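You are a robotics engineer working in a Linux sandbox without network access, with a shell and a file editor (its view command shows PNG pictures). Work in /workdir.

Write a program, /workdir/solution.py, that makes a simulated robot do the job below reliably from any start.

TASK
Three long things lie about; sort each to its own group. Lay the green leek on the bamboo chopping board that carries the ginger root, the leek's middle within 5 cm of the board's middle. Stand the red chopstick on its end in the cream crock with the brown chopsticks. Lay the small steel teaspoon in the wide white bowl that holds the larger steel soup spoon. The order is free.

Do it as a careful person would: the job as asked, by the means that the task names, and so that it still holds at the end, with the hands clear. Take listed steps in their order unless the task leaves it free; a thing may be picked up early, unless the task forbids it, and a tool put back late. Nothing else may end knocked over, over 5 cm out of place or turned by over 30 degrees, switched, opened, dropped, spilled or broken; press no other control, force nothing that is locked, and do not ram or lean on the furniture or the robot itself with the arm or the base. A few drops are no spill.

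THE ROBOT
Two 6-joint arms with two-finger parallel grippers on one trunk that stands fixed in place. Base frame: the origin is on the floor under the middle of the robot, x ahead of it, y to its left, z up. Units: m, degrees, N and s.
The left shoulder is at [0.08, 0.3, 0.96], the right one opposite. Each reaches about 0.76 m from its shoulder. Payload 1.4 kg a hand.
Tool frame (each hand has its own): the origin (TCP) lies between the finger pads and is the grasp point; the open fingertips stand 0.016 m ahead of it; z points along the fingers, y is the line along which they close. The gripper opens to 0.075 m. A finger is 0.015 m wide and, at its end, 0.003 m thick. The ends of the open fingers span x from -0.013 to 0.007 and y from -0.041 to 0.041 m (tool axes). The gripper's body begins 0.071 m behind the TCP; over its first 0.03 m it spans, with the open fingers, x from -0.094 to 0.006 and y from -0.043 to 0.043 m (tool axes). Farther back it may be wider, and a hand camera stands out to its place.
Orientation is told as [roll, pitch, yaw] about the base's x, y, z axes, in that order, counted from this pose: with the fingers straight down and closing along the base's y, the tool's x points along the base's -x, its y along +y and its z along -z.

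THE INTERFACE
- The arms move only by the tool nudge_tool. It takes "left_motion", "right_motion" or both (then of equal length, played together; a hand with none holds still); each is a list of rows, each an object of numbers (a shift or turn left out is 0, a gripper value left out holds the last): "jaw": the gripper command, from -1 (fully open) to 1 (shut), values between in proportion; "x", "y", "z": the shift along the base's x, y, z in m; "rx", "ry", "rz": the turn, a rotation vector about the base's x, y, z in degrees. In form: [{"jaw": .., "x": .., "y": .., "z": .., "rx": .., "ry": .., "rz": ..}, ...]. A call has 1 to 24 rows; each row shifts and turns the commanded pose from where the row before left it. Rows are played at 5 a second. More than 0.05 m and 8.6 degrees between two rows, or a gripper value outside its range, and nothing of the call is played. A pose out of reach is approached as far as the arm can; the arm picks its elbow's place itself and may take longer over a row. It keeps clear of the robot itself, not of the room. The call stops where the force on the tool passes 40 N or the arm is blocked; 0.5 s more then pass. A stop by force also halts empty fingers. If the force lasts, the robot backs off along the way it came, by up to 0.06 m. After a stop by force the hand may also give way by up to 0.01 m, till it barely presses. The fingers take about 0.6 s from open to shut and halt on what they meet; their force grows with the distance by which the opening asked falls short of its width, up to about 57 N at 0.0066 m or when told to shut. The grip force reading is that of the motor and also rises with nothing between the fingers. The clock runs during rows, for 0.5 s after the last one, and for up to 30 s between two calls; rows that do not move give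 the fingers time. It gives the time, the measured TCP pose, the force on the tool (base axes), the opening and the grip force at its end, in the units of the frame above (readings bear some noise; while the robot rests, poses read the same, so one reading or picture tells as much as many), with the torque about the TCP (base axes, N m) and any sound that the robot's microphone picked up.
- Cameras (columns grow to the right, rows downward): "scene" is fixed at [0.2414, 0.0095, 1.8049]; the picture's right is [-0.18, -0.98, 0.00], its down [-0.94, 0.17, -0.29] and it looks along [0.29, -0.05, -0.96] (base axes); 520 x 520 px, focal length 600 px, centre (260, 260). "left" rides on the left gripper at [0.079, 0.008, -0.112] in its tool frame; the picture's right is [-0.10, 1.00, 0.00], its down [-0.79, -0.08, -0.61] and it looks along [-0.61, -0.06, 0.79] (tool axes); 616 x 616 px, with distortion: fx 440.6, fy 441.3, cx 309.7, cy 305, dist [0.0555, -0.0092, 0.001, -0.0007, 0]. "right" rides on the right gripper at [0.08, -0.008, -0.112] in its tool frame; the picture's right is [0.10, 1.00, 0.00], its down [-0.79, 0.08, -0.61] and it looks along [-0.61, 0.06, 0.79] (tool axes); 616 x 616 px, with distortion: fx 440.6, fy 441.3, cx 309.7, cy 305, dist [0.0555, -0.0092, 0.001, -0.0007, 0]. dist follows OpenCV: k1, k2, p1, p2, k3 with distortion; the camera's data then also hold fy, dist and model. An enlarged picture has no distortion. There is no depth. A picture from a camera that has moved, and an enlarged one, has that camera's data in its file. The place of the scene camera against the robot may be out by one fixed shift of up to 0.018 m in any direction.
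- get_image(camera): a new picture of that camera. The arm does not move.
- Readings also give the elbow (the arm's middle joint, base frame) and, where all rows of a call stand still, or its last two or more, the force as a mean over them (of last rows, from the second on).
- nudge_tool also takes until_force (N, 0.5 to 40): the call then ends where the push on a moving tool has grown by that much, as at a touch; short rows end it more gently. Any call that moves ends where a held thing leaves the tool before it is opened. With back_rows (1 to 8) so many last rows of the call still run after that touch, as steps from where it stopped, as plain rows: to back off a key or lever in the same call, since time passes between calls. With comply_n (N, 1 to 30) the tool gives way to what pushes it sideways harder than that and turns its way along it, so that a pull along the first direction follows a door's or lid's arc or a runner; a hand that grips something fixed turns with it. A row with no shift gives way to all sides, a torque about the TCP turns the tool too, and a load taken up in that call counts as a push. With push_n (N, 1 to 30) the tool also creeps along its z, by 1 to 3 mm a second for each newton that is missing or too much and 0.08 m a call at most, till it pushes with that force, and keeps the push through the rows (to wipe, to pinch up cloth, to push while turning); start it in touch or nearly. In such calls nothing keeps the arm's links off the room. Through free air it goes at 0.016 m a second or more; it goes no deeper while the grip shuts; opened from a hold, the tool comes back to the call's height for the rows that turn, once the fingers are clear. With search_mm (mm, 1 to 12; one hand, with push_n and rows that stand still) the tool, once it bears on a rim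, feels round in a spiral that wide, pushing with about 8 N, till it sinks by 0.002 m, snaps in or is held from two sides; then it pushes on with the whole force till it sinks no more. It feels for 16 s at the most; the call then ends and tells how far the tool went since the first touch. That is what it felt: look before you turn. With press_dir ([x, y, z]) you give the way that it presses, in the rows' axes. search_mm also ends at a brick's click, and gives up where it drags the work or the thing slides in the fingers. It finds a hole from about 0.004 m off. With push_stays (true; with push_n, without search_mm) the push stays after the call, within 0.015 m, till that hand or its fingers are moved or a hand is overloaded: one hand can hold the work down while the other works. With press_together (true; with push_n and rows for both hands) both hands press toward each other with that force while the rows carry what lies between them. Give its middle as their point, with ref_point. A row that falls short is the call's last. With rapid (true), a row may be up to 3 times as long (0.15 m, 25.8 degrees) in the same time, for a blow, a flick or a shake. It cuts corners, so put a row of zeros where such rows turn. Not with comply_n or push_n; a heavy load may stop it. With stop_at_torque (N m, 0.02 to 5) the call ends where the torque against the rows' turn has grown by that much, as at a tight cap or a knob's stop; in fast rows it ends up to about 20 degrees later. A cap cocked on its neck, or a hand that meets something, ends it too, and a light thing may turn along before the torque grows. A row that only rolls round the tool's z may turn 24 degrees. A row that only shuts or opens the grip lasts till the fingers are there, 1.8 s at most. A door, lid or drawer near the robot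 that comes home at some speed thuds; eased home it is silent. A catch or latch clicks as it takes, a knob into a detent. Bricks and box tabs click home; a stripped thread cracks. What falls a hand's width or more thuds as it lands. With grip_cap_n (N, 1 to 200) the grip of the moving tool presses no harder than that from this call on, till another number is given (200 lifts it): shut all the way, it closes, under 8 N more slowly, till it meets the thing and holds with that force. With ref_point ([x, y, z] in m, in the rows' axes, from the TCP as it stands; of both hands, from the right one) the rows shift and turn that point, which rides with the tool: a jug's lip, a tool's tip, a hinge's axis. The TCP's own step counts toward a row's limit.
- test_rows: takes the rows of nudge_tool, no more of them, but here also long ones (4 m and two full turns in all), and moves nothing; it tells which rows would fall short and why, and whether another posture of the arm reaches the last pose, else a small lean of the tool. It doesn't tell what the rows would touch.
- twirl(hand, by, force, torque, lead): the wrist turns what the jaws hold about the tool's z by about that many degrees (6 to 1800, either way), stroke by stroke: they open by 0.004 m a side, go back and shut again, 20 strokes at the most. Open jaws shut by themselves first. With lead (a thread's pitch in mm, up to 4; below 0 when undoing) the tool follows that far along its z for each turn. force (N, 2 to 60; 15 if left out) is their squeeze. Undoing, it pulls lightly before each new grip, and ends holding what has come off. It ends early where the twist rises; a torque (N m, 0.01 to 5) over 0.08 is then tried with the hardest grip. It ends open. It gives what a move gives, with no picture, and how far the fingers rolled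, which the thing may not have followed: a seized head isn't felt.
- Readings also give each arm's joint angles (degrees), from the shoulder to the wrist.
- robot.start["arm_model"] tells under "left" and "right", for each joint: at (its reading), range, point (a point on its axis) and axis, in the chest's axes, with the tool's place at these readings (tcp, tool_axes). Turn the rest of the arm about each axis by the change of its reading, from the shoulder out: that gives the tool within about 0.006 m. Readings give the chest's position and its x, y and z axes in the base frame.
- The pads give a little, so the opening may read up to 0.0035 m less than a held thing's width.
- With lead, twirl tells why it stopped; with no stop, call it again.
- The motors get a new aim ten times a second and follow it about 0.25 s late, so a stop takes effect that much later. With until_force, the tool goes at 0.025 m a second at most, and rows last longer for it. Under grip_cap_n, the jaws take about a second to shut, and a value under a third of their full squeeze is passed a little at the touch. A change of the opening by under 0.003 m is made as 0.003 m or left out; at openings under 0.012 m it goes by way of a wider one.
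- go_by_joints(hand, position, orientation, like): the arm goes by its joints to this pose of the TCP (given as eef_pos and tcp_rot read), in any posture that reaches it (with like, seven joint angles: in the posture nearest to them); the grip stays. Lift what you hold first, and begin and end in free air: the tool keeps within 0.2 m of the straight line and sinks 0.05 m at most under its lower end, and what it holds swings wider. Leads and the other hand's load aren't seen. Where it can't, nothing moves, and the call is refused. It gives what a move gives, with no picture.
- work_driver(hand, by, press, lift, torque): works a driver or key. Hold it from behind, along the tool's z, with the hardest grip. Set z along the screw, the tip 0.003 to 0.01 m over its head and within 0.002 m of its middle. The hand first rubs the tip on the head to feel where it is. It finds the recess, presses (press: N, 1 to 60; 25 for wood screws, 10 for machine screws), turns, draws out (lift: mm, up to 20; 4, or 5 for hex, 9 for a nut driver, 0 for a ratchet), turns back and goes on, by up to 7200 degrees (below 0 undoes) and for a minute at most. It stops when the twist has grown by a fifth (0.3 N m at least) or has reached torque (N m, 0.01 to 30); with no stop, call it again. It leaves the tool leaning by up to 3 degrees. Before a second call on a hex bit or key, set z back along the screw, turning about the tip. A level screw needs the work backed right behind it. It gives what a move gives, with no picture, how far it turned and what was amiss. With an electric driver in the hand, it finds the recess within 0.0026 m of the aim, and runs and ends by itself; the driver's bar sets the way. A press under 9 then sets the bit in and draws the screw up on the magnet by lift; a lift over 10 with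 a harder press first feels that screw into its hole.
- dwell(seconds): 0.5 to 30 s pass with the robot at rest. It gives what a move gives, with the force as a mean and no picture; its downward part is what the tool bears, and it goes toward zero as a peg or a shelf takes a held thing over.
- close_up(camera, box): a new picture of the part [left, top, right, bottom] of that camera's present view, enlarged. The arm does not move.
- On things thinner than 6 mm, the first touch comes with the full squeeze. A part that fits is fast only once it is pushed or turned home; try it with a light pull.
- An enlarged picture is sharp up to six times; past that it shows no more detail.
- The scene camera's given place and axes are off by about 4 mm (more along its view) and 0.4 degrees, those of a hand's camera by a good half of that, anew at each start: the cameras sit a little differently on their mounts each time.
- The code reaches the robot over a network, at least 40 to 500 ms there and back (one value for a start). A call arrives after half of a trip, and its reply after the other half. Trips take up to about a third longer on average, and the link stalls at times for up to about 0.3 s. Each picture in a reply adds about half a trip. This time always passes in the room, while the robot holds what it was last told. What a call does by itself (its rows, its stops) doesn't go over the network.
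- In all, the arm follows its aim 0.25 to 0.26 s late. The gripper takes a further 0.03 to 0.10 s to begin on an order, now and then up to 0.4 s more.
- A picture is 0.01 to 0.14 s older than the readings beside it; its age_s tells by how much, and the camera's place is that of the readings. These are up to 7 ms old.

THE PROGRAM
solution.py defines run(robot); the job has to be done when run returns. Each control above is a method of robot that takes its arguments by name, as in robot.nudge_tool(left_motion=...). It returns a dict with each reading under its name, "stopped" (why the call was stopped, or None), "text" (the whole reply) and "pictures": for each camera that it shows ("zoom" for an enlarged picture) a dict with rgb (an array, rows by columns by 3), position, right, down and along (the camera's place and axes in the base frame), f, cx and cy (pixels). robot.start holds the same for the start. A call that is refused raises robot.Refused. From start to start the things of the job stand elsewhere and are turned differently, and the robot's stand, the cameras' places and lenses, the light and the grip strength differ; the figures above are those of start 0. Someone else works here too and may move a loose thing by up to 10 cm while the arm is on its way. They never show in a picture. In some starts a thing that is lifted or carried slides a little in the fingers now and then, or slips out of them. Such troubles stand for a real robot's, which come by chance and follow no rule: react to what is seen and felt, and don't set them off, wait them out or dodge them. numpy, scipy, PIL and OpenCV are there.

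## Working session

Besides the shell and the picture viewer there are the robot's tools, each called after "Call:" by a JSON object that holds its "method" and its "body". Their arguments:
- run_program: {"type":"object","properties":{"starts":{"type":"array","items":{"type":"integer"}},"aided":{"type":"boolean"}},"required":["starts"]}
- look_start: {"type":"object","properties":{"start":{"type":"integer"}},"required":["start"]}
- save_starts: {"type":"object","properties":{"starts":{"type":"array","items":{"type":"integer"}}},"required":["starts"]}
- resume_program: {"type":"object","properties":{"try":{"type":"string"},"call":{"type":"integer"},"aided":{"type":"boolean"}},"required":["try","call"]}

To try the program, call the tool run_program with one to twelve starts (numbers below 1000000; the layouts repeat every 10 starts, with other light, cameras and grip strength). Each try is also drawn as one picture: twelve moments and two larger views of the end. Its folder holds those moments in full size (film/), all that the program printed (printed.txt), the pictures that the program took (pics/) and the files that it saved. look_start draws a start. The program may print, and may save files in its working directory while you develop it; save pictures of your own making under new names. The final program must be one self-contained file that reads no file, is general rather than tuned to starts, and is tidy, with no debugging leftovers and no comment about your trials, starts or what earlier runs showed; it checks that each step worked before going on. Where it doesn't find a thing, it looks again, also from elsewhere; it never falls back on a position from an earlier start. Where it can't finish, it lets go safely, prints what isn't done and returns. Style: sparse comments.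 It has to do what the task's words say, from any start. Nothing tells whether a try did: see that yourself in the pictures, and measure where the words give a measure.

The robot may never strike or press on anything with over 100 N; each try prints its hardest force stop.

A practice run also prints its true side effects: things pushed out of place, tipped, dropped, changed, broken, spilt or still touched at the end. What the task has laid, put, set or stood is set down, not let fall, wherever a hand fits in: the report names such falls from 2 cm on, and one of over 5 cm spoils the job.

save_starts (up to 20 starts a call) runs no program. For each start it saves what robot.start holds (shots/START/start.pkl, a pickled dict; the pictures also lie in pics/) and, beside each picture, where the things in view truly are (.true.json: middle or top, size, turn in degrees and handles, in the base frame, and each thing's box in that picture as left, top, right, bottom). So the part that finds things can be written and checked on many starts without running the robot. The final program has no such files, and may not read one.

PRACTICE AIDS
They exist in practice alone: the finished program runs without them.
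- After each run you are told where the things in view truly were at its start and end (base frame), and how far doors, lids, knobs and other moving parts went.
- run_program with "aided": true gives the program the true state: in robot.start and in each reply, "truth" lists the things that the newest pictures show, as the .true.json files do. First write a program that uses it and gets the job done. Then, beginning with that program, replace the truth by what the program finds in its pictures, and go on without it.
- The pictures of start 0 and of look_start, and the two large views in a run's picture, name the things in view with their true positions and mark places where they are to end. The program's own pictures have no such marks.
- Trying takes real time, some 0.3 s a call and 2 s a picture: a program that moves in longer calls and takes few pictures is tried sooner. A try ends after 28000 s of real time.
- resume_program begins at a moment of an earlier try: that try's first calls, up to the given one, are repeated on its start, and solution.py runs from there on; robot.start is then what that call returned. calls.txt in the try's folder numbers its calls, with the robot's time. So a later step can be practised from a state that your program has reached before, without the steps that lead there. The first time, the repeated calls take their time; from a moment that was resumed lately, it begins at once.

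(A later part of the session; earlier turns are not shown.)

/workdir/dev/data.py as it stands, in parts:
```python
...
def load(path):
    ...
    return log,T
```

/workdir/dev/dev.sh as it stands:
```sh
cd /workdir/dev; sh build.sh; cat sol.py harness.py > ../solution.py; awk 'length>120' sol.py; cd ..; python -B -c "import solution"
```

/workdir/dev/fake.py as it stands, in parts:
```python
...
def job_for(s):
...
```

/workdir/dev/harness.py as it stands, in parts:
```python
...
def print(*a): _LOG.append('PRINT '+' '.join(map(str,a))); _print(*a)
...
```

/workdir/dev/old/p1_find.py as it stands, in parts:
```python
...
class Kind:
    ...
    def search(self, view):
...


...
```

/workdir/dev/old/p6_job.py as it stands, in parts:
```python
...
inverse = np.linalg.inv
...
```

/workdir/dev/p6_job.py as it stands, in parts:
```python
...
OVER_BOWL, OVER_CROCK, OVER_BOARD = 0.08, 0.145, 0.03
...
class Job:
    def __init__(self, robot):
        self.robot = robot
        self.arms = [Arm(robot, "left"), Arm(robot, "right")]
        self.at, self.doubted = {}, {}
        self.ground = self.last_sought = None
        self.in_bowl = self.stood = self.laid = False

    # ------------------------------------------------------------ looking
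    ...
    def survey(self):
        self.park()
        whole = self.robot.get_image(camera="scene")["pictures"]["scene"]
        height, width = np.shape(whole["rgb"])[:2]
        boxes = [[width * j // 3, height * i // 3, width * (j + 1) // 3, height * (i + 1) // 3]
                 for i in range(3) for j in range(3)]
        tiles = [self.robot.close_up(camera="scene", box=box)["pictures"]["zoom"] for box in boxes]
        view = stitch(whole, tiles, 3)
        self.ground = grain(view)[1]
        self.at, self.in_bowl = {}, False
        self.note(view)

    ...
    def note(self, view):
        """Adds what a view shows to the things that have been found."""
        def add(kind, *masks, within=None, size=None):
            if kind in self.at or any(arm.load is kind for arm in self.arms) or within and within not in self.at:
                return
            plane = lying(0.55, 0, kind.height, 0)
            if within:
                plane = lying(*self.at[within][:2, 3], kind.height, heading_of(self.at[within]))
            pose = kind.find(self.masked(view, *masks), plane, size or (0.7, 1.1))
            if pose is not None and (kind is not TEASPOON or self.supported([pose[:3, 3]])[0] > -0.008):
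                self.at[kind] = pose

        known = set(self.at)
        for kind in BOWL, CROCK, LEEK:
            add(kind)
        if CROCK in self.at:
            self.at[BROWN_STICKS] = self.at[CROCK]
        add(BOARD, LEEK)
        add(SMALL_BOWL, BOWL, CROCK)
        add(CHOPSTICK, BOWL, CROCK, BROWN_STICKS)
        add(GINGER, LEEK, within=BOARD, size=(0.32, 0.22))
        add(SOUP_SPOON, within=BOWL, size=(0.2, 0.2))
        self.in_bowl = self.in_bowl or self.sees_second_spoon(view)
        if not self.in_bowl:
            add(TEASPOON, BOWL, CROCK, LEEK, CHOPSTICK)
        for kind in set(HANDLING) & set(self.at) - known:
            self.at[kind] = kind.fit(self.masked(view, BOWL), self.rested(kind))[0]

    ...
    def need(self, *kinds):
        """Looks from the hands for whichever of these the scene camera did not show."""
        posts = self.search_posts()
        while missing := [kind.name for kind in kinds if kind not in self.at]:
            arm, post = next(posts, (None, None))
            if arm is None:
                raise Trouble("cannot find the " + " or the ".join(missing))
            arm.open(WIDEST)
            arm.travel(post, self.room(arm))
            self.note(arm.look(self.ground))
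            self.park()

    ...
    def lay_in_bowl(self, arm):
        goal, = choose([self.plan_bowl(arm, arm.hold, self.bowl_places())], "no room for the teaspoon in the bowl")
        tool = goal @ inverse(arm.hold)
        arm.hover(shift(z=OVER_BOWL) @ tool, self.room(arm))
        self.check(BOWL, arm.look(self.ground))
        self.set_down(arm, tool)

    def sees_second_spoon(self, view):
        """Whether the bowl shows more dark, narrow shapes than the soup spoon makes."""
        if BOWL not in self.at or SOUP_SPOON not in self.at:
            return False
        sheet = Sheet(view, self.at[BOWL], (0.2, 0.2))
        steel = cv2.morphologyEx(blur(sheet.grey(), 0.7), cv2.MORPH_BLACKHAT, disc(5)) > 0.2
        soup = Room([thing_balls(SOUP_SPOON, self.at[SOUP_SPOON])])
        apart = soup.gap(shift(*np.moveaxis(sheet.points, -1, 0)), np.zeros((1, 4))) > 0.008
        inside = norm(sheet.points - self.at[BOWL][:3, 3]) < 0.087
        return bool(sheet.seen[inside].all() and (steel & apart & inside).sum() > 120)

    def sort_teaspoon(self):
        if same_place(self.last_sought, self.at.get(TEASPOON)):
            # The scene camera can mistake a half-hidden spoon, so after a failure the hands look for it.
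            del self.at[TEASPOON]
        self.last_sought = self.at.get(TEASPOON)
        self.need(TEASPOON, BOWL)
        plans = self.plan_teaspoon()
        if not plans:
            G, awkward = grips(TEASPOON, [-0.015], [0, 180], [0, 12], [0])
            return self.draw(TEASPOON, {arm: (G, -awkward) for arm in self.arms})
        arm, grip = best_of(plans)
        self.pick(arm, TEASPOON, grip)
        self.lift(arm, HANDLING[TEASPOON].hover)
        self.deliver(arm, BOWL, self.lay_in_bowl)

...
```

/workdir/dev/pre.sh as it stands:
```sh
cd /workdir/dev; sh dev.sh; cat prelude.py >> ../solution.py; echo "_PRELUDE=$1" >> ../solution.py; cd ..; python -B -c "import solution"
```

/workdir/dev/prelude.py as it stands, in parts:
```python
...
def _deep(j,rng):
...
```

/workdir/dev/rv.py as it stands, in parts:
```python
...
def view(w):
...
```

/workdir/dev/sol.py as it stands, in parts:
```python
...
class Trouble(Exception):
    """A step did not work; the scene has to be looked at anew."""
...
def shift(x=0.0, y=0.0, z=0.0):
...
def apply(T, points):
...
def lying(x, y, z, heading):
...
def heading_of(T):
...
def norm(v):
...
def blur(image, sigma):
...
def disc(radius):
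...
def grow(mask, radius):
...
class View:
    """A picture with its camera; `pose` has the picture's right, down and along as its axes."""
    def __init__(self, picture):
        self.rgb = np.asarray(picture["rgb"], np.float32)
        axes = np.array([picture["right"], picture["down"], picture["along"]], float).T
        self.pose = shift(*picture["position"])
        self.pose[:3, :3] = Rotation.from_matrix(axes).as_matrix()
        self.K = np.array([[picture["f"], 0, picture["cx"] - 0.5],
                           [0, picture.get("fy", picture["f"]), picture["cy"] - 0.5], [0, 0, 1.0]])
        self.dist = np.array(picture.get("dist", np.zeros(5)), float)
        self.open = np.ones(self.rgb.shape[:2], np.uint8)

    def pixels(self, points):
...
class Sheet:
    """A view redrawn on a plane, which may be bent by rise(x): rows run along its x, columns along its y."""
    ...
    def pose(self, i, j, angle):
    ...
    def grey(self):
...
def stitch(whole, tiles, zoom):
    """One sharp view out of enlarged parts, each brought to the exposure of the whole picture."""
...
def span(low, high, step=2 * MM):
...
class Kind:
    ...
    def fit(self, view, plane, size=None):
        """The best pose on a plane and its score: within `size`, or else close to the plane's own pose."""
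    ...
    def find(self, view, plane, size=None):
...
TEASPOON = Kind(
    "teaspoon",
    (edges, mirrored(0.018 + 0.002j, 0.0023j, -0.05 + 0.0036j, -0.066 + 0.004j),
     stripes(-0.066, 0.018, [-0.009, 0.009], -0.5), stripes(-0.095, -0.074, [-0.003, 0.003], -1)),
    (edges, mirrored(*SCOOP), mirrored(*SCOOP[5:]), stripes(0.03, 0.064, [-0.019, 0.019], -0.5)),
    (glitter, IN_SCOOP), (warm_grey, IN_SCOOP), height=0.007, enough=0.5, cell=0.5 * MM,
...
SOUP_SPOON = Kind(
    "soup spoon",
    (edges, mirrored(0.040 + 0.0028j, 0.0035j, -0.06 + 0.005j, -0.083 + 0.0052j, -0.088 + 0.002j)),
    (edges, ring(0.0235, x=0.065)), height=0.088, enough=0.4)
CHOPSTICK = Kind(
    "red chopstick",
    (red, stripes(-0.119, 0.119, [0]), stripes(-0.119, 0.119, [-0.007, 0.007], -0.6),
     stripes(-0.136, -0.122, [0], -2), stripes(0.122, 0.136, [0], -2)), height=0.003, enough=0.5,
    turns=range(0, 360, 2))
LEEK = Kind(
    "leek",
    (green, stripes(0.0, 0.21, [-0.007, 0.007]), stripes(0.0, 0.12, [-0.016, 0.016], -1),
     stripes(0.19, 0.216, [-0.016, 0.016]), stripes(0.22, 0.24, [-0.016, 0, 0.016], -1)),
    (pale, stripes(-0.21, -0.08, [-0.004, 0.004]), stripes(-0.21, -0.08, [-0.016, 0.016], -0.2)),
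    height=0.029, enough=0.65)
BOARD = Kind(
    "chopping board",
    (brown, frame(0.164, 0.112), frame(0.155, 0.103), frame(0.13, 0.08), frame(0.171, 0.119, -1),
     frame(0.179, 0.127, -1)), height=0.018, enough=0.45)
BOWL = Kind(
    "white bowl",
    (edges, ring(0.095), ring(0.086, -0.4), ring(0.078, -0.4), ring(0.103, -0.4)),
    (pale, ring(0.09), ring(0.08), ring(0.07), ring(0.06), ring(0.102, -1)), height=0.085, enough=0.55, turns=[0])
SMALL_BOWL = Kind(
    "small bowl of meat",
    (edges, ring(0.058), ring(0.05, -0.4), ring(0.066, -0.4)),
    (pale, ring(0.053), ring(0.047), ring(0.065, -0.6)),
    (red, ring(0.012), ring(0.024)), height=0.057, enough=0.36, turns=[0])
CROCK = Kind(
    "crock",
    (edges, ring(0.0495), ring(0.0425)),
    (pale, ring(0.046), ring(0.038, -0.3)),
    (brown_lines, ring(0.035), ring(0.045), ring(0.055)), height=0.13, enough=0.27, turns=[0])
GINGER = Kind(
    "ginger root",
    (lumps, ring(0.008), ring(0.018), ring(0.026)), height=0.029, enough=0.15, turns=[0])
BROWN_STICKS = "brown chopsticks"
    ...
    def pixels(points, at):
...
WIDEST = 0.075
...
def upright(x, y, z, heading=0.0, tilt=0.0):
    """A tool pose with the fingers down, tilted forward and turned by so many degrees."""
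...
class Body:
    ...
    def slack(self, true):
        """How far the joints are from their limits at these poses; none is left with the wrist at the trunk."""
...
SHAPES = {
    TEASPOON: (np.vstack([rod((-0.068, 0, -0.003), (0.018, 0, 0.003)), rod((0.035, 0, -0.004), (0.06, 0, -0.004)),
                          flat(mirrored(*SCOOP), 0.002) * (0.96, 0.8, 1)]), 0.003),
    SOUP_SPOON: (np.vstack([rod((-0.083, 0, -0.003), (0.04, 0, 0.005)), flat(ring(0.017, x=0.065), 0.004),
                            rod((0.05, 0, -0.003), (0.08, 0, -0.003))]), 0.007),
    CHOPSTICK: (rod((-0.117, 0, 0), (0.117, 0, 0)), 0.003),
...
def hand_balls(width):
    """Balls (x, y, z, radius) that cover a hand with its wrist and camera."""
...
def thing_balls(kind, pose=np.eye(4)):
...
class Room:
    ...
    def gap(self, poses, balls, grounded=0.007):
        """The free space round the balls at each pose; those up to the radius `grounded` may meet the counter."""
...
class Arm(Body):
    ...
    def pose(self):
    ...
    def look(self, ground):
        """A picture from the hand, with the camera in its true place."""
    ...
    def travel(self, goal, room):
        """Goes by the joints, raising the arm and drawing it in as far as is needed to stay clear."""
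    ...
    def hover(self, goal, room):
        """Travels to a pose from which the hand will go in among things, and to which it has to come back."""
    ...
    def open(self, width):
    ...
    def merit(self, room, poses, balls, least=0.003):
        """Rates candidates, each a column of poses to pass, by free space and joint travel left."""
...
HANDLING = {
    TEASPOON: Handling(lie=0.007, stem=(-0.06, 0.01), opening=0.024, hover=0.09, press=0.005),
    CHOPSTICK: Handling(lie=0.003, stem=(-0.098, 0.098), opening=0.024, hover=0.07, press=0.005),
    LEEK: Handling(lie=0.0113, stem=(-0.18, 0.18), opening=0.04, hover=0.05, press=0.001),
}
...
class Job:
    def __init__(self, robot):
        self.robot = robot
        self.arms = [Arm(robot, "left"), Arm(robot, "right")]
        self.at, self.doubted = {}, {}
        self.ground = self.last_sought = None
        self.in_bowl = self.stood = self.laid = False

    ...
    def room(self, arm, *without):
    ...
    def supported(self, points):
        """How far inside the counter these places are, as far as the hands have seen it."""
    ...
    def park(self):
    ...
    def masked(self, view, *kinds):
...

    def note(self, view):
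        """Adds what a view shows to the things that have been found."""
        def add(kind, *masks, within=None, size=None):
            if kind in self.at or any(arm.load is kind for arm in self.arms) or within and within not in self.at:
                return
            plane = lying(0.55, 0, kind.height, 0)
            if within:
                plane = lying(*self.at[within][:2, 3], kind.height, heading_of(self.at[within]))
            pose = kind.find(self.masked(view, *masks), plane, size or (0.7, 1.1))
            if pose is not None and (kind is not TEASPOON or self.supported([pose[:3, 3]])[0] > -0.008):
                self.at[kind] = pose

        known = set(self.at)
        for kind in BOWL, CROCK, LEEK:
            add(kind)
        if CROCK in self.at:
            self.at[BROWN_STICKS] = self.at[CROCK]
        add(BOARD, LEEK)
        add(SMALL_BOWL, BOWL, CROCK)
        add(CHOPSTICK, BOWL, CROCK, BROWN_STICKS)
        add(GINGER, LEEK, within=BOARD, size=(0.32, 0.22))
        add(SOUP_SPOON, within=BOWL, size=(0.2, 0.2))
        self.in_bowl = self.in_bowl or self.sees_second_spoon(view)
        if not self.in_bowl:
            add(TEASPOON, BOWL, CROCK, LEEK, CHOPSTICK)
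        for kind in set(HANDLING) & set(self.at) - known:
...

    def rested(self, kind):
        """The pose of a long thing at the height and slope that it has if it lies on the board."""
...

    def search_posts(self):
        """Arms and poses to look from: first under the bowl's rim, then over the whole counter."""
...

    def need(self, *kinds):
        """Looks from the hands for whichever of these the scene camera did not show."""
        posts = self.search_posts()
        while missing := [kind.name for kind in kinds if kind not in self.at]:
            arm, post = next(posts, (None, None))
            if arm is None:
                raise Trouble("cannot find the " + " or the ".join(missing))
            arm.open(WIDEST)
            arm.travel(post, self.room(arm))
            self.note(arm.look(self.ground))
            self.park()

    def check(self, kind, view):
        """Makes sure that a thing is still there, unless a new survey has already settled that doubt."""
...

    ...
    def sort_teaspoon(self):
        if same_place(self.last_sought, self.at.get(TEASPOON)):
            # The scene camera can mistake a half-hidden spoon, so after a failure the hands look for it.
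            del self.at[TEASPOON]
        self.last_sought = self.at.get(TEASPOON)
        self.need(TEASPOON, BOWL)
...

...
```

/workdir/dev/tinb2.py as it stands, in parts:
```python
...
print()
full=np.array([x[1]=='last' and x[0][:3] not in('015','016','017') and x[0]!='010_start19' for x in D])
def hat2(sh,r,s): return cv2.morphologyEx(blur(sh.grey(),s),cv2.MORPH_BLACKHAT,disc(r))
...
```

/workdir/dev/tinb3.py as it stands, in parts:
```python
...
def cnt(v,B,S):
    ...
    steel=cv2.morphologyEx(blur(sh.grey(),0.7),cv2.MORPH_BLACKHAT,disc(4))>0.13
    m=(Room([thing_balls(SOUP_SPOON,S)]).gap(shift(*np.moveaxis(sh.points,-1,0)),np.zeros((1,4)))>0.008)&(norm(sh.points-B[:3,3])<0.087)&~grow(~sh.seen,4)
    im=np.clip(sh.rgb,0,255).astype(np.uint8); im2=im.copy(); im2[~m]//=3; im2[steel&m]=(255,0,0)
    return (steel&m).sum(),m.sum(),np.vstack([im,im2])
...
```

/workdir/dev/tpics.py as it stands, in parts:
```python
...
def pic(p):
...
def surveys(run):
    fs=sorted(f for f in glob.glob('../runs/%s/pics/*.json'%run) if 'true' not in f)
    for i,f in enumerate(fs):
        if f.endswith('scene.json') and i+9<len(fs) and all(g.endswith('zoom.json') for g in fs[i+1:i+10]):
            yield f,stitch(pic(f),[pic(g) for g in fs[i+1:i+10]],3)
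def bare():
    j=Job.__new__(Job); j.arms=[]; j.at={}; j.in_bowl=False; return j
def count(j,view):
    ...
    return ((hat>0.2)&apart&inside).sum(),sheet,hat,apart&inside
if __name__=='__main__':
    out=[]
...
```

View /tmp/g.png

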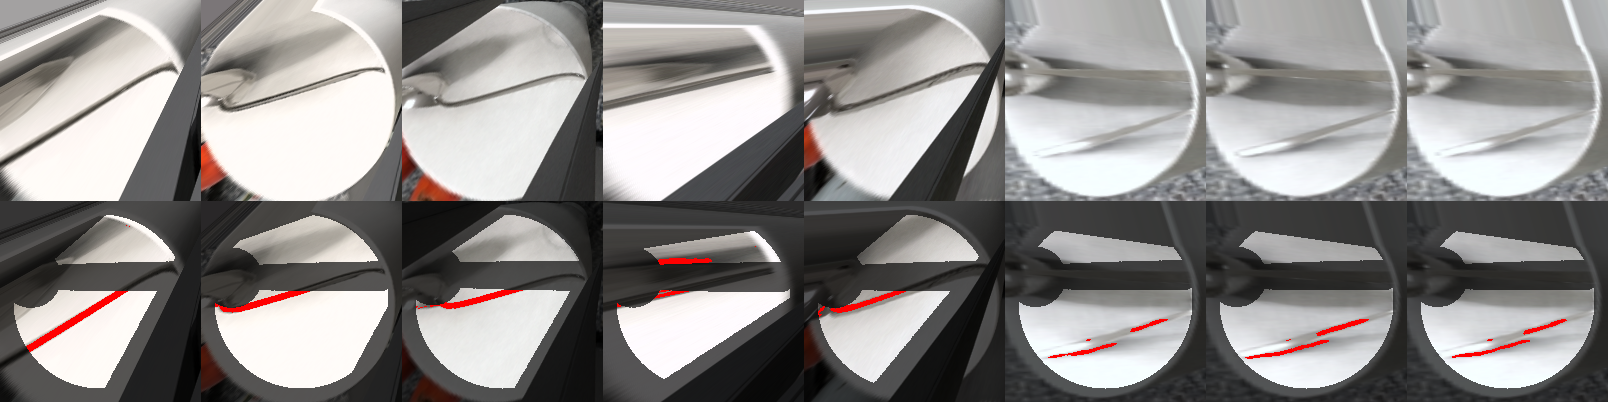

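```bash
cd /workdir/dev; cat > tabove.py <<'E'
from fake import *
for s in (0,1,3,4,7,8):
    j=job_for(s); B=j.at[BOWL]; print(s,np.round(B[:2,3],3))
    for z in (1.0,1.03,1.06):
        line=''
        for tilt in (-10,0,10):
            heading=np.radians([-40,-20,0,20,40]); best=-np.inf
            posts=lying(*B[:2,3],z,heading)@upright(0,0,0,tilt=tilt)
            for arm in j.arms:
                m=arm.merit(j.room(arm),posts[None],hand_balls(WIDEST)); sl=arm.slack(posts)
                if m.max()>best: best=m.max(); k=m.argmax(); a=arm; slack=sl[k]
            if np.isfinite(best):
                C=posts[k]@a.mount; line+=' | t%d %s h%.0f slack%.2f cam %.0f/%.0f'%(tilt,a.side[0],np.degrees(heading[k]),slack,norm(C[:2,3]-B[:2,3])*1e3,(C[2,3]-B[2,3])*1e3)
            else: line+=' | t%d -'%tilt
        print('  ',z,line)
E
python tabove.py
```

```text
0 [ 0.471 -0.231]
   1.0  | t-10 - | t0 - | t10 r h0 slack0.09 cam 98/212
   1.03  | t-10 - | t0 - | t10 -
   1.06  | t-10 - | t0 - | t10 -
1 [ 0.427 -0.182]
   1.0  | t-10 - | t0 - | t10 r h-20 slack0.15 cam 98/212
   1.03  | t-10 - | t0 - | t10 r h20 slack0.04 cam 98/242
   1.06  | t-10 - | t0 - | t10 -
3 [ 0.483 -0.181]
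   1.0  | t-10 - | t0 - | t10 -
   1.03  | t-10 - | t0 - | t10 -
   1.06  | t-10 - | t0 - | t10 -
4 [ 0.416 -0.268]
   1.0  | t-10 - | t0 - | t10 r h-40 slack0.19 cam 99/212
   1.03  | t-10 - | t0 - | t10 r h0 slack0.11 cam 99/242
   1.06  | t-10 - | t0 - | t10 -
7 [ 0.427 -0.262]
   1.0  | t-10 - | t0 - | t10 r h-40 slack0.17 cam 98/212
   1.03  | t-10 - | t0 - | t10 r h0 slack0.08 cam 98/242
   1.06  | t-10 - | t0 - | t10 -
8 [ 0.41  -0.178]
   1.0  | t-10 - | t0 - | t10 r h-20 slack0.18 cam 98/212
   1.03  | t-10 - | t0 - | t10 r h20 slack0.08 cam 98/242
   1.06  | t-10 - | t0 - | t10 -
```

```bash
cd /workdir/dev; python - <<'E'
s=open('tinb3.py').read()
s=s.replace("""    m=(Room([thing_balls(SOUP_SPOON,S)]).gap(shift(*np.moveaxis(sh.points,-1,0)),np.zeros((1,4)))>0.008)&(norm(sh.points-B[:3,3])<0.087)&~grow(~sh.seen,4)
""","""    rays=v.pose[:3,3]-sh.points; rays/=norm(rays)[...,None]
    pts=sh.points+span(-0.02,0.04,0.01)[:,None,None,None]*rays
    m=(cKDTree(apply(S,SHAPES[SOUP_SPOON][0])).query(pts,distance_upper_bound=0.02)[0].min(0)>0.015)&(norm(sh.points-B[:3,3])<0.087)&~grow(~sh.seen,4)
""")
open('tinb3.py','w').write(s)
E
python tinb3.py | sed 's/np.int64//g;s/np.float64//g'
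```

```text
180 [((392), (8069), '019_start33', 64, (0.91)), ((159), (14578), '021_start64', 21, (1.1)), ((122), (13808), '018_start57', 21, (1.11)), ((101), (13859), '021_start67', 21, (1.1)), ((100), (8997), '018_start55', 121, (0.9)), ((84), (14253), '012_start24', 21, (1.1)), ((72), (14141), '019_start34', 21, (1.1)), ((65), (13536), '019_start27', 21, (1.1)), ((52), (14134), '018_start52', 21, (1.09)), ((43), (13531), '020_start48', 23, (1.1)), ((40), (13378), '020_start28', 70, (1.01)), ((26), (13484), '021_start68', 23, (1.1))] [ 0.    7.4  79.56]
95 [(352, 15622), (528, 15551), (427, 15535), (338, 15480), (422, 15326), (865, 15267), (374, 15258), (890, 15214), (856, 15204), (1198, 15176), (46, 15171), (1284, 15140), (853, 15089), (1249, 15079), (1194, 13316), (915, 13316), (903, 13315), (870, 13315), (821, 13311), (293, 13170), (298, 13169), (314, 13168), (237, 13167), (336, 13167), (0, 12971)]
```

View /tmp/g.png

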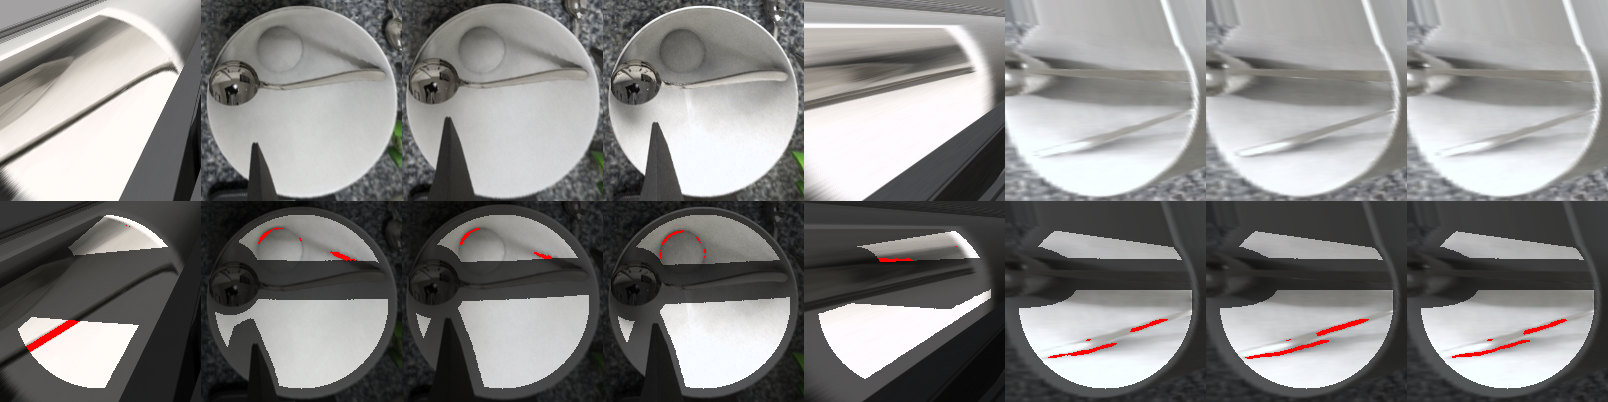

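```bash
cd /workdir/dev; python - <<'E'
s=open('p6_job.py').read()
old=s[s.index('    def sees_second_spoon(self, view):'):s.index('    def sort_teaspoon(self):')]
new='''    def sees_second_spoon(self, view):
        """Whether the bowl shows dark, narrow shapes off the lines of sight that meet the soup spoon."""
        if not {BOWL, SOUP_SPOON} <= set(self.at):
            return False
        sheet = Sheet(view, self.at[BOWL], (0.2, 0.2))
        steel = cv2.morphologyEx(blur(sheet.grey(), 0.7), cv2.MORPH_BLACKHAT, disc(4)) > 0.13
        points = sheet.points[steel & ~grow(~sheet.seen, 4) & (norm(sheet.points - self.at[BOWL][:3, 3]) < 0.087)]
        rays = view.pose[:3, 3] - points
        lines = points + span(-0.02, 0.04, 0.01)[:, None, None] * rays / norm(rays)[:, None]
        apart = cKDTree(thing_balls(SOUP_SPOON, self.at[SOUP_SPOON])[:, :3]).query(lines)[0].min(0) > 0.015
        return bool(apart.sum() > 70)

'''
s=s.replace(old,new)
s=s.replace("        self.in_bowl = self.stood = self.laid = False\n","        self.spoon_brought = self.spoon_hidden = self.in_bowl = self.stood = self.laid = False\n")
s=s.replace("        self.at, self.in_bowl = {}, False\n","        self.at, self.in_bowl = {}, self.spoon_hidden\n")
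s=s.replace("self.in_bowl = self.in_bowl or self.sees_second_spoon(view)","self.in_bowl = self.in_bowl or self.spoon_brought and self.sees_second_spoon(view)")
s=s.replace('''        while missing := [kind.name for kind in kinds if kind not in self.at]:
''','''        while missing := [k.name for k in kinds if k not in self.at and not (k is TEASPOON and self.in_bowl)]:
''')
s=s.replace('''        self.need(TEASPOON, BOWL)
''','''        self.need(TEASPOON, BOWL)
        if self.in_bowl:
            self.spoon_hidden = True
            return
''')
s=s.replace('''        tool = goal @ inverse(arm.hold)
        arm.hover(shift(z=OVER_BOWL) @ tool, self.room(arm))
''','''        tool, self.spoon_brought = goal @ inverse(arm.hold), True
        arm.hover(shift(z=OVER_BOWL) @ tool, self.room(arm))
''')
open('p6_job.py','w').write(s)
E
sh dev.sh; cat > tinb4.py <<'E'
from tpics import *
import pickle,inspect,sol
R=pickle.load(open('inb.pkl','rb'))
src=inspect.getsource(Job.sees_second_spoon).replace('bool(apart.sum() > 70)','apart.sum()').replace('Sheet(view, self.at[BOWL], (0.2, 0.2))','view.sheet')
import textwrap; exec(textwrap.dedent(src))
c=[];full=[]
for run,tag,B,S,sh,sc in R:
    v=View.__new__(View); v.pose=shift(*json.load(open('../runs/%s/pics/000_scene.json'%run))['position']); v.sheet=sh
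    j=bare(); j.at={BOWL:B,SOUP_SPOON:S}; c.append(sees_second_spoon(j,v))
    full.append(tag=='last' and run[:3] not in('015','016','017') and run!='010_start19')
c,full=np.array(c),np.array(full); print(len(c),full.sum(),np.sort(c[~full])[-5:],np.sort(c[full])[:8])
E
python tinb4.py
```

```text
162 73 [ 4  5  6  9 15] [207 310 325 400 436 439 457 462]
```

```bash
cd /workdir/dev; cat >> prelude.py <<'E'
def _hid(j,rng):
    f=j.sees_second_spoon; j.sees_second_spoon=lambda v: v.rgb.shape[0]<1000 and f(v)
    old=j.undone; j.undone=lambda: {w:t for w,t in old().items() if 'teaspoon' in w}
E
sh pre.sh _hid
cat > tend.py <<'E'
# for each try: the last watcher picture of the crock and the crock in the last scene picture
from tpics import *
out=[]
for run in sys.argv[1:]:
    fs=sorted(f for f in glob.glob('../runs/%s/pics/*.json'%run) if 'true' not in f)
    f,v=list(surveys(run))[-1]
    C=CROCK.find(v,lying(0.65,0,CROCK.height,0),(0.4,0.5)); c=C[:3,3]
    u=v.pixels(c+[0,0,0.03]).astype(int); a=np.clip(v.rgb[max(u[1]-170,0):u[1]+170,max(u[0]-170,0):u[0]+170],0,255).astype(np.uint8)
    best=None
    for g in fs:
        if g.endswith(('left.json','right.json')):
            d=json.load(open(g)); al=np.array(d['along'])
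            if al[2]>-0.45 and d['position'][2]>1.03 and np.dot(al,(c-d['position'])/norm(c-d['position']))>0.85: best=g
    out.append(np.vstack([cv2.resize(a,(400,400)),cv2.resize(pic(best)['rgb'],(400,400))])); print(run,best[-16:])
cv2.imwrite('/tmp/g.png',np.hstack(out)[...,::-1])
E
python tend.py 022_start8877 022_start1100
```

```text
022_start8877 cs/161_left.json
022_start1100 cs/208_left.json
```

View /tmp/g.png

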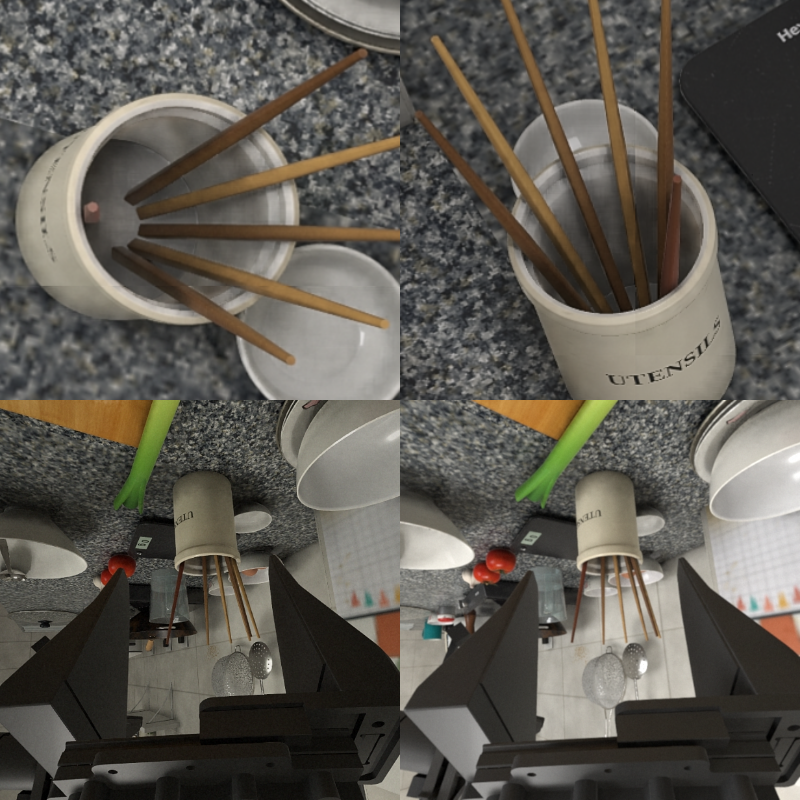

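Call:
{"method": "run_program", "body": {"starts": [1100,2211], "aided": true}}

```text
start 1100: the program ran to its end; ended at 186 s after 93 calls; force stops 0; side effects: none; picture: runs/023_start1100/film.png
truly, at the start (base frame, m): leek middle [0.611, 0.136, 0.829], turned -90.0 degrees; bamboo chopping board middle [0.504, 0.195, 0.809], turned -90.0 degrees; bamboo chopstick middle [0.545, -0.01, 0.803], turned 0.0 degrees; teaspoon middle [0.475, -0.069, 0.807], turned -155.0 degrees; noodle bowl middle [0.47, -0.22, 0.842], turned -90.0 degrees; ginger root middle [0.42, 0.32, 0.829], turned -90.0 degrees; soup spoon middle [0.446, -0.223, 0.889], turned -91.0 degrees; small rice bowl middle [0.677, 0.251, 0.828], turned -110.0 degrees; piece of raw pork middle [0.681, 0.252, 0.824]; top drawer middle [0.568, -0.272, 0.678], slid to 0.0 (shut 0.0, open 0.475); lettuce leaf middle [0.58, 0.533, 0.714], turned 138.0 degrees; tomato middle [0.656, -0.363, 0.826]; lettuce leaf middle [0.591, 0.542, 0.684], turned -43.0 degrees; kitchen scale tare button middle [0.678, -0.286, 0.819], slid to -0.0 (shut 0.0, open 0.002); lettuce leaf middle [0.614, 0.567, 0.714], turned -43.0 degrees; lettuce leaf middle [0.615, 0.566, 0.698], turned -133.0 degrees
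truly, at the end (base frame, m): leek middle [0.611, 0.136, 0.829], turned -90.0 degrees; bamboo chopping board middle [0.504, 0.195, 0.809], turned -90.0 degrees; bamboo chopstick middle [0.545, -0.01, 0.803], turned 0.0 degrees; teaspoon middle [0.48, -0.194, 0.847], turned -102.0 degrees; noodle bowl middle [0.47, -0.22, 0.842], turned -90.0 degrees; ginger root middle [0.42, 0.32, 0.829], turned -90.0 degrees; soup spoon middle [0.446, -0.223, 0.889], turned -91.0 degrees; garlic bulb middle [0.635, -0.535, 0.826], turned -70.0 degrees
truly, parts that move: top drawer slides from 0 (shut) to 475 (open) mm: 0 at the start, 0 to 0 on the way, 0 at the end; kitchen scale tare button slides from 0 (shut) to 2 (open) mm: -0 at the start, -0 to -0 on the way, -0 at the end; salt jar lid turns from 0 (shut) to 85 (open) degrees: -0 at the start, -0 to -0 on the way, -0 at the end
no way to take the teaspoon

start 2211: the program ran to its end; ended at 243 s after 111 calls; force stops 0; side effects: none; picture: runs/023_start2211/film.png
truly, at the start (base frame, m): leek middle [0.561, 0.186, 0.829], turned -90.0 degrees; bamboo chopping board middle [0.454, 0.245, 0.809], turned -90.0 degrees; bamboo chopstick middle [0.495, 0.04, 0.803], turned 0.0 degrees; teaspoon middle [0.398, -0.006, 0.807], turned 8.0 degrees; noodle bowl middle [0.42, -0.17, 0.842], turned -90.0 degrees; ginger root middle [0.37, 0.37, 0.829], turned -90.0 degrees; soup spoon middle [0.396, -0.173, 0.889], turned -91.0 degrees; small rice bowl middle [0.627, 0.301, 0.828], turned -110.0 degrees; piece of raw pork middle [0.631, 0.302, 0.824]; tomato middle [0.606, -0.313, 0.826]; top drawer middle [0.518, -0.222, 0.678], slid to 0.0 (shut 0.0, open 0.475); tomato middle [0.602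, -0.412, 0.826]; kitchen scale tare button middle [0.628, -0.236, 0.819], slid to -0.0 (shut 0.0, open 0.002); garlic bulb middle [0.585, -0.485, 0.826], turned -70.0 degrees; lettuce leaf middle [0.53, 0.583, 0.714], turned 138.0 degrees; large soup bowl middle [0.759, 0.226, 0.855], turned 60.0 degrees
truly, at the end (base frame, m): leek middle [0.561, 0.186, 0.829], turned -90.0 degrees; bamboo chopping board middle [0.454, 0.245, 0.809], turned -90.0 degrees; bamboo chopstick middle [0.495, 0.04, 0.803], turned 0.0 degrees; teaspoon middle [0.424, -0.142, 0.847], turned -88.0 degrees; noodle bowl middle [0.42, -0.17, 0.842], turned -90.0 degrees; ginger root middle [0.37, 0.37, 0.829], turned -90.0 degrees; soup spoon middle [0.396, -0.173, 0.889], turned -91.0 degrees; garlic bulb middle [0.585, -0.485, 0.826], turned -70.0 degrees; tomato middle [0.602, -0.412, 0.826]
truly, parts that move: top drawer slides from 0 (shut) to 475 (open) mm: 0 at the start, 0 to 0 on the way, 0 at the end; kitchen scale tare button slides from 0 (shut) to 2 (open) mm: -0 at the start, -0 to -0 on the way, -0 at the end
the teaspoon is not where it was
```

```bash
cd /workdir/dev; for s in 1100 2211; do echo == $s; sed -n '/PRELUDE OVER/,$p' ../runs/023_start$s/log.txt | grep -E "PRINT|^pick|^draw|teaspoon|in_bowl|released" | grep -v "^sort\|^need" | cut -c1-130; done; cat > tghost2.py <<'E'
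from tpics import *
import os,multiprocessing as mp
def one(run):
    fs=sorted(f for f in glob.glob('../runs/%s/pics/*.json'%run) if 'true' not in f)
    idx=[i for i,f in enumerate(fs) if f.endswith('scene.json') and i+9<len(fs) and all(g.endswith('zoom.json') for g in fs[i+1:i+10])]
    res=[]
    for i in (idx[0],idx[-1]):
        v=stitch(pic(fs[i]),[pic(g) for g in fs[i+1:i+10]],3); j=bare()
        for k in BOWL,CROCK,LEEK:
            P=k.find(v,lying(0.55,0,k.height,0),(0.7,1.1))
            if P is not None: j.at[k]=P
        P,sc=TEASPOON.fit(j.masked(v,BOWL,CROCK,LEEK),lying(0.55,0,TEASPOON.height,0),(0.7,1.1))
        res.append((round(sc,2),*np.round((P[:2,3]-j.at[BOWL][:2,3])*1e3).astype(int).tolist()))
    return run,res
if __name__=='__main__':
    runs=sorted(r for r in os.listdir('../runs') if r[:3] in('021','022','013'))
    with mp.Pool(2) as p: R=p.map(one,runs)
    print('real',sorted(float(r[1][0][0]) for r in R)); print('ghost',sorted([(float(r[1][1][0]),*r[1][1][1:]) for r in R])[::-1])
E
time timeout 560 python tghost2.py
```

```text
== 1100
    fit teaspoon 0.68 (473.4 -75.5 807.0) h-153.1 p0.0 r0
    fit teaspoon near 0.71 d(0.3 -0.4 0.0) h-1.1 p0.0 r0
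    in_bowl False
pick right teaspoon
    fit teaspoon near 0.86 d(0.0 0.5 0.0) h0.0 p0.0 r0
    fit teaspoon near 0.84 d(-0.1 -0.1 0.0) h-0.3 p0.0 r0
  #46 pic right TRUE teaspoon [474, -67, 807] y-154.0 t17
lay_in_bowl right
  #49 pic right TRUE teaspoon [497, -206, 940] y-89.0 t26
    released at (493.6 -212.7 861.7) h-89.6 p24.4 r1
  #58 pic scene TRUE teaspoon [480, -194, 847] y-102.0 t34
    fit teaspoon 0.52 (839.1 76.7 807.0) h0.8 p0.0 r0
    fit teaspoon near 0.40 FAIL d(3.7 0.8 0.0) h2.4 p0.0 r0
    in_bowl False
draw teaspoon 
PRINT no way to take the teaspoon
    fit teaspoon 0.52 (839.2 76.7 807.0) h0.8 p0.0 r0
    fit teaspoon near 0.40 FAIL d(3.7 0.7 0.0) h2.4 p0.0 r0
    in_bowl False
    in_bowl True
    in_bowl True
== 2211
    fit teaspoon 0.61 (404.2 8.0 807.0) h7.6 p0.0 r0
    fit teaspoon near 0.62 d(-1.0 0.1 0.0) h0.7 p0.0 r0
    in_bowl False
pick right teaspoon
    fit teaspoon near 0.73 d(2.1 0.0 0.0) h0.0 p0.0 r0
    fit teaspoon near 0.76 d(0.9 0.1 0.0) h-0.1 p0.0 r0
  #44 pic right TRUE teaspoon [398, -5, 807] y7.0 t1
lay_in_bowl right
  #47 pic right TRUE teaspoon [445, -149, 942] y-80.0 t16
    released at (449.6 -140.6 859.3) h-79.9 p16.3 r-1
  #53 pic scene TRUE teaspoon [424, -142, 847] y-88.0 t35
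    fit teaspoon 0.52 (260.4 -192.8 807.0) h92.0 p0.0 r0
    in_bowl False
    fit teaspoon 0.51 (290.2 -65.0 807.0) h92.5 p0.0 r0
    fit teaspoon near 0.49 FAIL d(2.3 -3.1 0.0) h1.7 p0.0 r0
    in_bowl False
pick right teaspoon
    fit teaspoon near 0.40 FAIL d(-4.5 0.6 0.0) h-3.5 p0.0 r0
PRINT the teaspoon is not where it was
    fit teaspoon 0.53 (260.3 -190.3 807.0) h91.9 p0.0 r0
    in_bowl False
    fit teaspoon 0.47 FAIL (292.8 -72.2 807.0) h95.6 p0.0 r0
    in_bowl False
    fit teaspoon 0.49 FAIL (277.4 -111.1 807.0) h-97.0 p0.0 r0
    in_bowl False
    in_bowl True
    in_bowl True
real [0.6, 0.6, 0.61, 0.61, 0.61, 0.61, 0.62, 0.63, 0.63, 0.64, 0.64, 0.64, 0.67, 0.67, 0.68, 0.68, 0.69, 0.69, 0.7, 0.71, 0.74, 0.74, 0.76, 0.76, 0.79, 0.83]
ghost [(0.58, 360, 596), (0.55, -160, -29), (0.54, -153, -46), (0.53, 360, 598), (0.53, -154, -27), (0.53, -168, -32), (0.52, 372, 306), (0.51, 358, 595), (0.51, -145, -28), (0.5, 403, 321), (0.49, 276, 452), (0.49, -150, -54), (0.49, -156, -16), (0.48, -136, 492), (0.48, -262, 444), (0.47, -147, -50), (0.47, -150, -56), (0.47, -177, 272), (0.47, -178, 272), (0.47, -193, 129), (0.46, -157, -46), (0.45, 397, 318), (0.45, -148, 117), (0.44, 410, 320), (0.43, 365, 311), (0.43, 268, 445)]
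real	3m43.417s
user	6m41.132s
sys	0m17.487s
```

```bash
cd /workdir/dev; cat > tsc.py <<'E'
import glob,re,numpy as np
real={'scene':[],'hand':[],'near':[]}; ghost={'scene':[],'hand':[],'near':[]}
for p in sorted(glob.glob('../runs/0[12]*/log.txt')):
    if int(p.split('/')[2][:3])<11: continue
    true=None; src='scene'; est=None; inpick=False
    for l in open(p):
        m=re.search(r'teaspoon \[(-?\d+), (-?\d+), (\d+)\]',l)
        if m: true=np.array(list(map(int,m.groups())))
        if ' pic ' in l: src='scene' if 'pic scene' in l else 'hand'
        if l.startswith('pick'): inpick=True
        if l.startswith('survey'): inpick=False
        m=re.search(r'fit teaspoon (\d\.\d+)( FAIL)? \((-?[\d.]+) (-?[\d.]+)',l)
        if m and true is not None:
            est=np.array([float(m[3]),float(m[4])]); ok=np.hypot(*(est-true[:2]))<25 and true[2]<820
            (real if ok else ghost)[src].append(float(m[1]))
        m=re.search(r'fit teaspoon near (\d\.\d+)',l)
        if m and inpick and est is not None and '017' not in p:
            ok=np.hypot(*(est-true[:2]))<25
            (real if ok else ghost)['near'].append(float(m[1]))
for k in real:
    print(k,len(real[k]),'real low',sorted(real[k])[:16]); print(k,len(ghost[k]),'ghost high',sorted(ghost[k])[::-1][:16])
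E
python tsc.py
```

```text
scene 120 real low [0.53, 0.53, 0.53, 0.54, 0.55, 0.58, 0.59, 0.6, 0.61, 0.61, 0.61, 0.61, 0.61, 0.61, 0.61, 0.61]
scene 14 ghost high [0.55, 0.53, 0.53, 0.53, 0.52, 0.52, 0.52, 0.52, 0.5, 0.5, 0.49, 0.48, 0.47, 0.47]
hand 7 real low [0.48, 0.49, 0.52, 0.58, 0.58, 0.79, 0.79]
hand 3 ghost high [0.51, 0.49, 0.47]
near 144 real low [0.34, 0.35, 0.42, 0.46, 0.53, 0.55, 0.55, 0.55, 0.56, 0.56, 0.56, 0.56, 0.58, 0.58, 0.58, 0.59]
near 12 ghost high [0.4, 0.36, 0.35, 0.35, 0.35, 0.34, 0.33, 0.21, 0.17, 0.16, 0.16, 0.14]
```

```bash
cd /workdir/dev; python - <<'E'
s=open('p6_job.py').read()
old=s[s.index('    def note(self, view):'):s.index('    def rested(self, kind):')]
new='''    def settled(self, kind):
        """Whether to stop looking for a thing; a weak match of the teaspoon may be no more than some edge."""
        if kind is TEASPOON:
            return self.in_bowl or self.match.get(kind, 0) > 0.6
        return kind in self.at

    def note(self, view):
        """Adds what a view shows to the things that have been found."""
        def add(kind, *masks, within=None, size=None):
            if self.settled(kind) or any(arm.load is kind for arm in self.arms) or within and within not in self.at:
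                return
            plane = lying(0.55, 0, kind.height, 0)
            if within:
                plane = lying(*self.at[within][:2, 3], kind.height, heading_of(self.at[within]))
            pose, score = kind.fit(self.masked(view, *masks), plane, size or (0.7, 1.1))
            afloat = kind is TEASPOON and self.supported([pose[:3, 3]])[0] < -0.008
            if score > self.match.get(kind, kind.enough) and not afloat:
                self.at[kind], self.match[kind] = pose, score
                added.add(kind)

        added = set()
        for kind in BOWL, CROCK, LEEK:
            add(kind)
        if CROCK in self.at:
            self.at[BROWN_STICKS] = self.at[CROCK]
        add(BOARD, LEEK)
        add(SMALL_BOWL, BOWL, CROCK)
        add(CHOPSTICK, BOWL, CROCK, BROWN_STICKS)
        add(GINGER, LEEK, within=BOARD, size=(0.32, 0.22))
        add(SOUP_SPOON, within=BOWL, size=(0.2, 0.2))
        self.in_bowl = self.in_bowl or self.spoon_brought and self.sees_second_spoon(view)
        add(TEASPOON, BOWL, CROCK, LEEK, CHOPSTICK)
        for kind in added & set(HANDLING):
            self.at[kind] = kind.fit(self.masked(view, BOWL), self.rested(kind))[0]

'''
s=s.replace(old,new)
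old=s[s.index('    def need(self, *kinds):'):s.index('    def check(self, kind, view):')]
new='''    def need(self, *kinds):
        """Looks from the hands for whichever of these the scene camera did not show clearly."""
        for arm, post in self.search_posts():
            if all(map(self.settled, kinds)):
                return
            arm.open(WIDEST)
            arm.travel(post, self.room(arm))
            self.note(arm.look(self.ground))
            self.park()
        if missing := [kind.name for kind in kinds if kind not in self.at and not self.settled(kind)]:
            raise Trouble("cannot find the " + " or the ".join(missing))

'''
s=s.replace(old,new)
s=s.replace("        self.at, self.doubted = {}, {}\n","        self.at, self.match, self.doubted = {}, {}, {}\n")
s=s.replace("        self.at, self.in_bowl = {}, self.spoon_hidden\n","        self.at, self.match, self.in_bowl = {}, {}, self.spoon_hidden\n")
s=s.replace('''            # The scene camera can mistake a half-hidden spoon, so after a failure the hands look for it.
            del self.at[TEASPOON]
''','''            # After a failure at this place, the hands look for a better match.
            self.match[TEASPOON] = TEASPOON.enough
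''')
open('p6_job.py','w').write(s)
E
sh dev.sh; grep -n "\.find(" sol.py | cut -c1-140; sed -n 1,40p fake.py
```

```text
1263:            end = CHOPSTICK_END.find(view, arm.pose @ arm.hold @ shift(-0.12) @ turn(0, math.pi / 2), (0.3, 0.3))
1277:        return CHOPSTICK_END.find(view, plane, (0.2, 0.24)) is not None
# kinematic stand-in for offline planning checks
import pickle,time,sys,p0_base
import sol
from sol import *
p0_base.View=View
np.set_printoptions(precision=3,suppress=True,linewidth=200)
D=pickle.load(open('cache.pkl','rb'))
class R: pass
def job_for(s):
    v,T,H,st=D[s]; r=R(); r.start=pickle.load(open(f'../shots/{s}/start.pkl','rb')); j=Job(r)
    for a in j.arms: a.read=a.home
    try: at=pickle.load(open(f'/tmp/at{s}.pkl','rb')); K={getattr(k,'name',k):k for k in SHAPES}; j.at={K[n]:p for n,p in at.items()}
    except FileNotFoundError:
        t=time.time(); j.note(v); print('note %.1fs'%(time.time()-t)); pickle.dump({getattr(k,'name',k):p for k,p in j.at.items()},open(f'/tmp/at{s}.pkl','wb'))
    e=j.at[BOARD][0,3]-0.17+(0.036 if s%10==4 else 0)
    j.arms[0].counter=[np.array([x,y,0.8]) for x in(e,0.8) for y in(-0.4,0.3)]
    return j
def desc(T):
    e=Rotation.from_matrix((T@DOWN)[:3,:3]).as_euler('ZYX',degrees=True); return f'{T[:3,3]} head {e[0]:.0f} tilt {-e[1]:.0f} lean {e[2]:.0f}'
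def dth(T):
    e=Rotation.from_matrix((T)[:3,:3]).as_euler('ZYX',degrees=True); return f'{T[:3,3]} head {e[0]:.0f} pitch {e[1]:.0f} roll {e[2]:.0f}'
if __name__=='__main__':
  for s in map(int,sys.argv[1:]):
    j=job_for(s); print('start',s,len(j.at),'spoon',dth(j.at[TEASPOON]),'bowl',j.at[BOWL][:2,3])
    t=time.time(); arm,g=j.plan_teaspoon(); hold=squared(inverse(g)); m,goal=j.plan_bowl(arm,hold,j.bowl_places()); tool=goal@inverse(hold)
    print('  spoon',arm.side,desc(j.at[TEASPOON]@g),'gap %.3f'%j.room(arm,TEASPOON).gap(j.at[TEASPOON]@g,hand_balls(0.024)),'| goal',dth(inverse(j.at[BOWL])@goal),'| tool',desc(tool),'gap %.3f'%j.room(arm).gap(tool,hand_balls(0.02)),'%.1fs'%(time.time()-t))
    j.at.pop(TEASPOON); t=time.time()
    standing={a:j.standing_grips(a) for a in j.arms}; arm,g,goal,lift=j.plan_drawing(standing)
    print('  draw',arm.side,desc(j.at[CHOPSTICK]@g),'to',dth(goal),lift,[len(x[0]) for x in standing.values()],'%.1fs'%(time.time()-t))
    for a,end in itertools.product(j.arms,(0,math.pi)):
        st=goal@turn(2,end); r=j.rate_standing(a,st[None],standing[a])[0]
        for k in best_first(r,1):
            g=standing[a][0][k]; hold=squared(inverse(g)); m,c=j.plan_crock(a,hold); tool=c@inverse(hold)
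            print('  stand',a.side,'%.3f'%r[k],desc(st@g),'| crock',tool[:3,3],tool[:3,2],'gap %.3f'%j.room(a,BROWN_STICKS).gap(tool,hand_balls(0.02)),np.degrees(a.joints(tool)).round())
    j.at.pop(CHOPSTICK)
    def pick(arm,kind,g):
        hold=squared(inverse(g)); goal=j.plan_board(arm,hold,j.at[LEEK])[1]
        print('  leek',arm.side,desc(j.at[LEEK]@g),np.degrees(arm.joints(j.at[LEEK]@g)).round(),'|',desc(goal@inverse(hold)),goal[:2,3]-j.at[BOARD][:2,3],'%.1fs'%(time.time()-t)); raise Trouble
    j.pick=pick; t=time.time()
    try: j.sort_leek()
```

```bash
cd /workdir/dev; sed -i 's/^    e=j.at\[BOARD\]\[0,3\]-0.17/    j.match[TEASPOON]=0.9; e=j.at[BOARD][0,3]-0.17/' fake.py; sed -i 's/j.at={}; j.in_bowl=False; return j/j.at={}; j.match={}; j.in_bowl=j.spoon_brought=False; return j/' tpics.py; timeout 300 python tkin.py "[('T',s,-1) for s in (0,4,8)]" | cut -c1-150; cat >> prelude.py <<'E'
def _deephid(j,rng):
    _deep(j,rng); f=j.sees_second_spoon; j.sees_second_spoon=lambda v: v.rgb.shape[0]<1000 and f(v)
E
sh pre.sh _deephid
```

```text
T 0 -1 (6 153) h-154 x0.48  gap19  poonR al-6 gap27 h28 t12 l-9 | tickR al-33 gap23 h-2 t16 l8 | tickR al78 gap24 h-1 t8 l8 | leekL al0 gap-0 h91 t0 l
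T 4 -1 (-66 148) h12 x0.35  gap18  poonR al-22 gap28 h12 t0 l-9 | tickR al33 gap14 h-2 t16 l8 | tickR al78 gap12 h-0 t8 l0 | leekL al12 gap4 h91 t-20 
T 8 -1 (-79 144) h163 x0.33  gap19  poonR al-8 gap28 h163 t-0 l9 | tickR al-5 gap22 h-2 t16 l8 | tickL al78 gap18 h0 t8 l0 | leekL al0 gap-0 h91 t0 l-
3 cases
```

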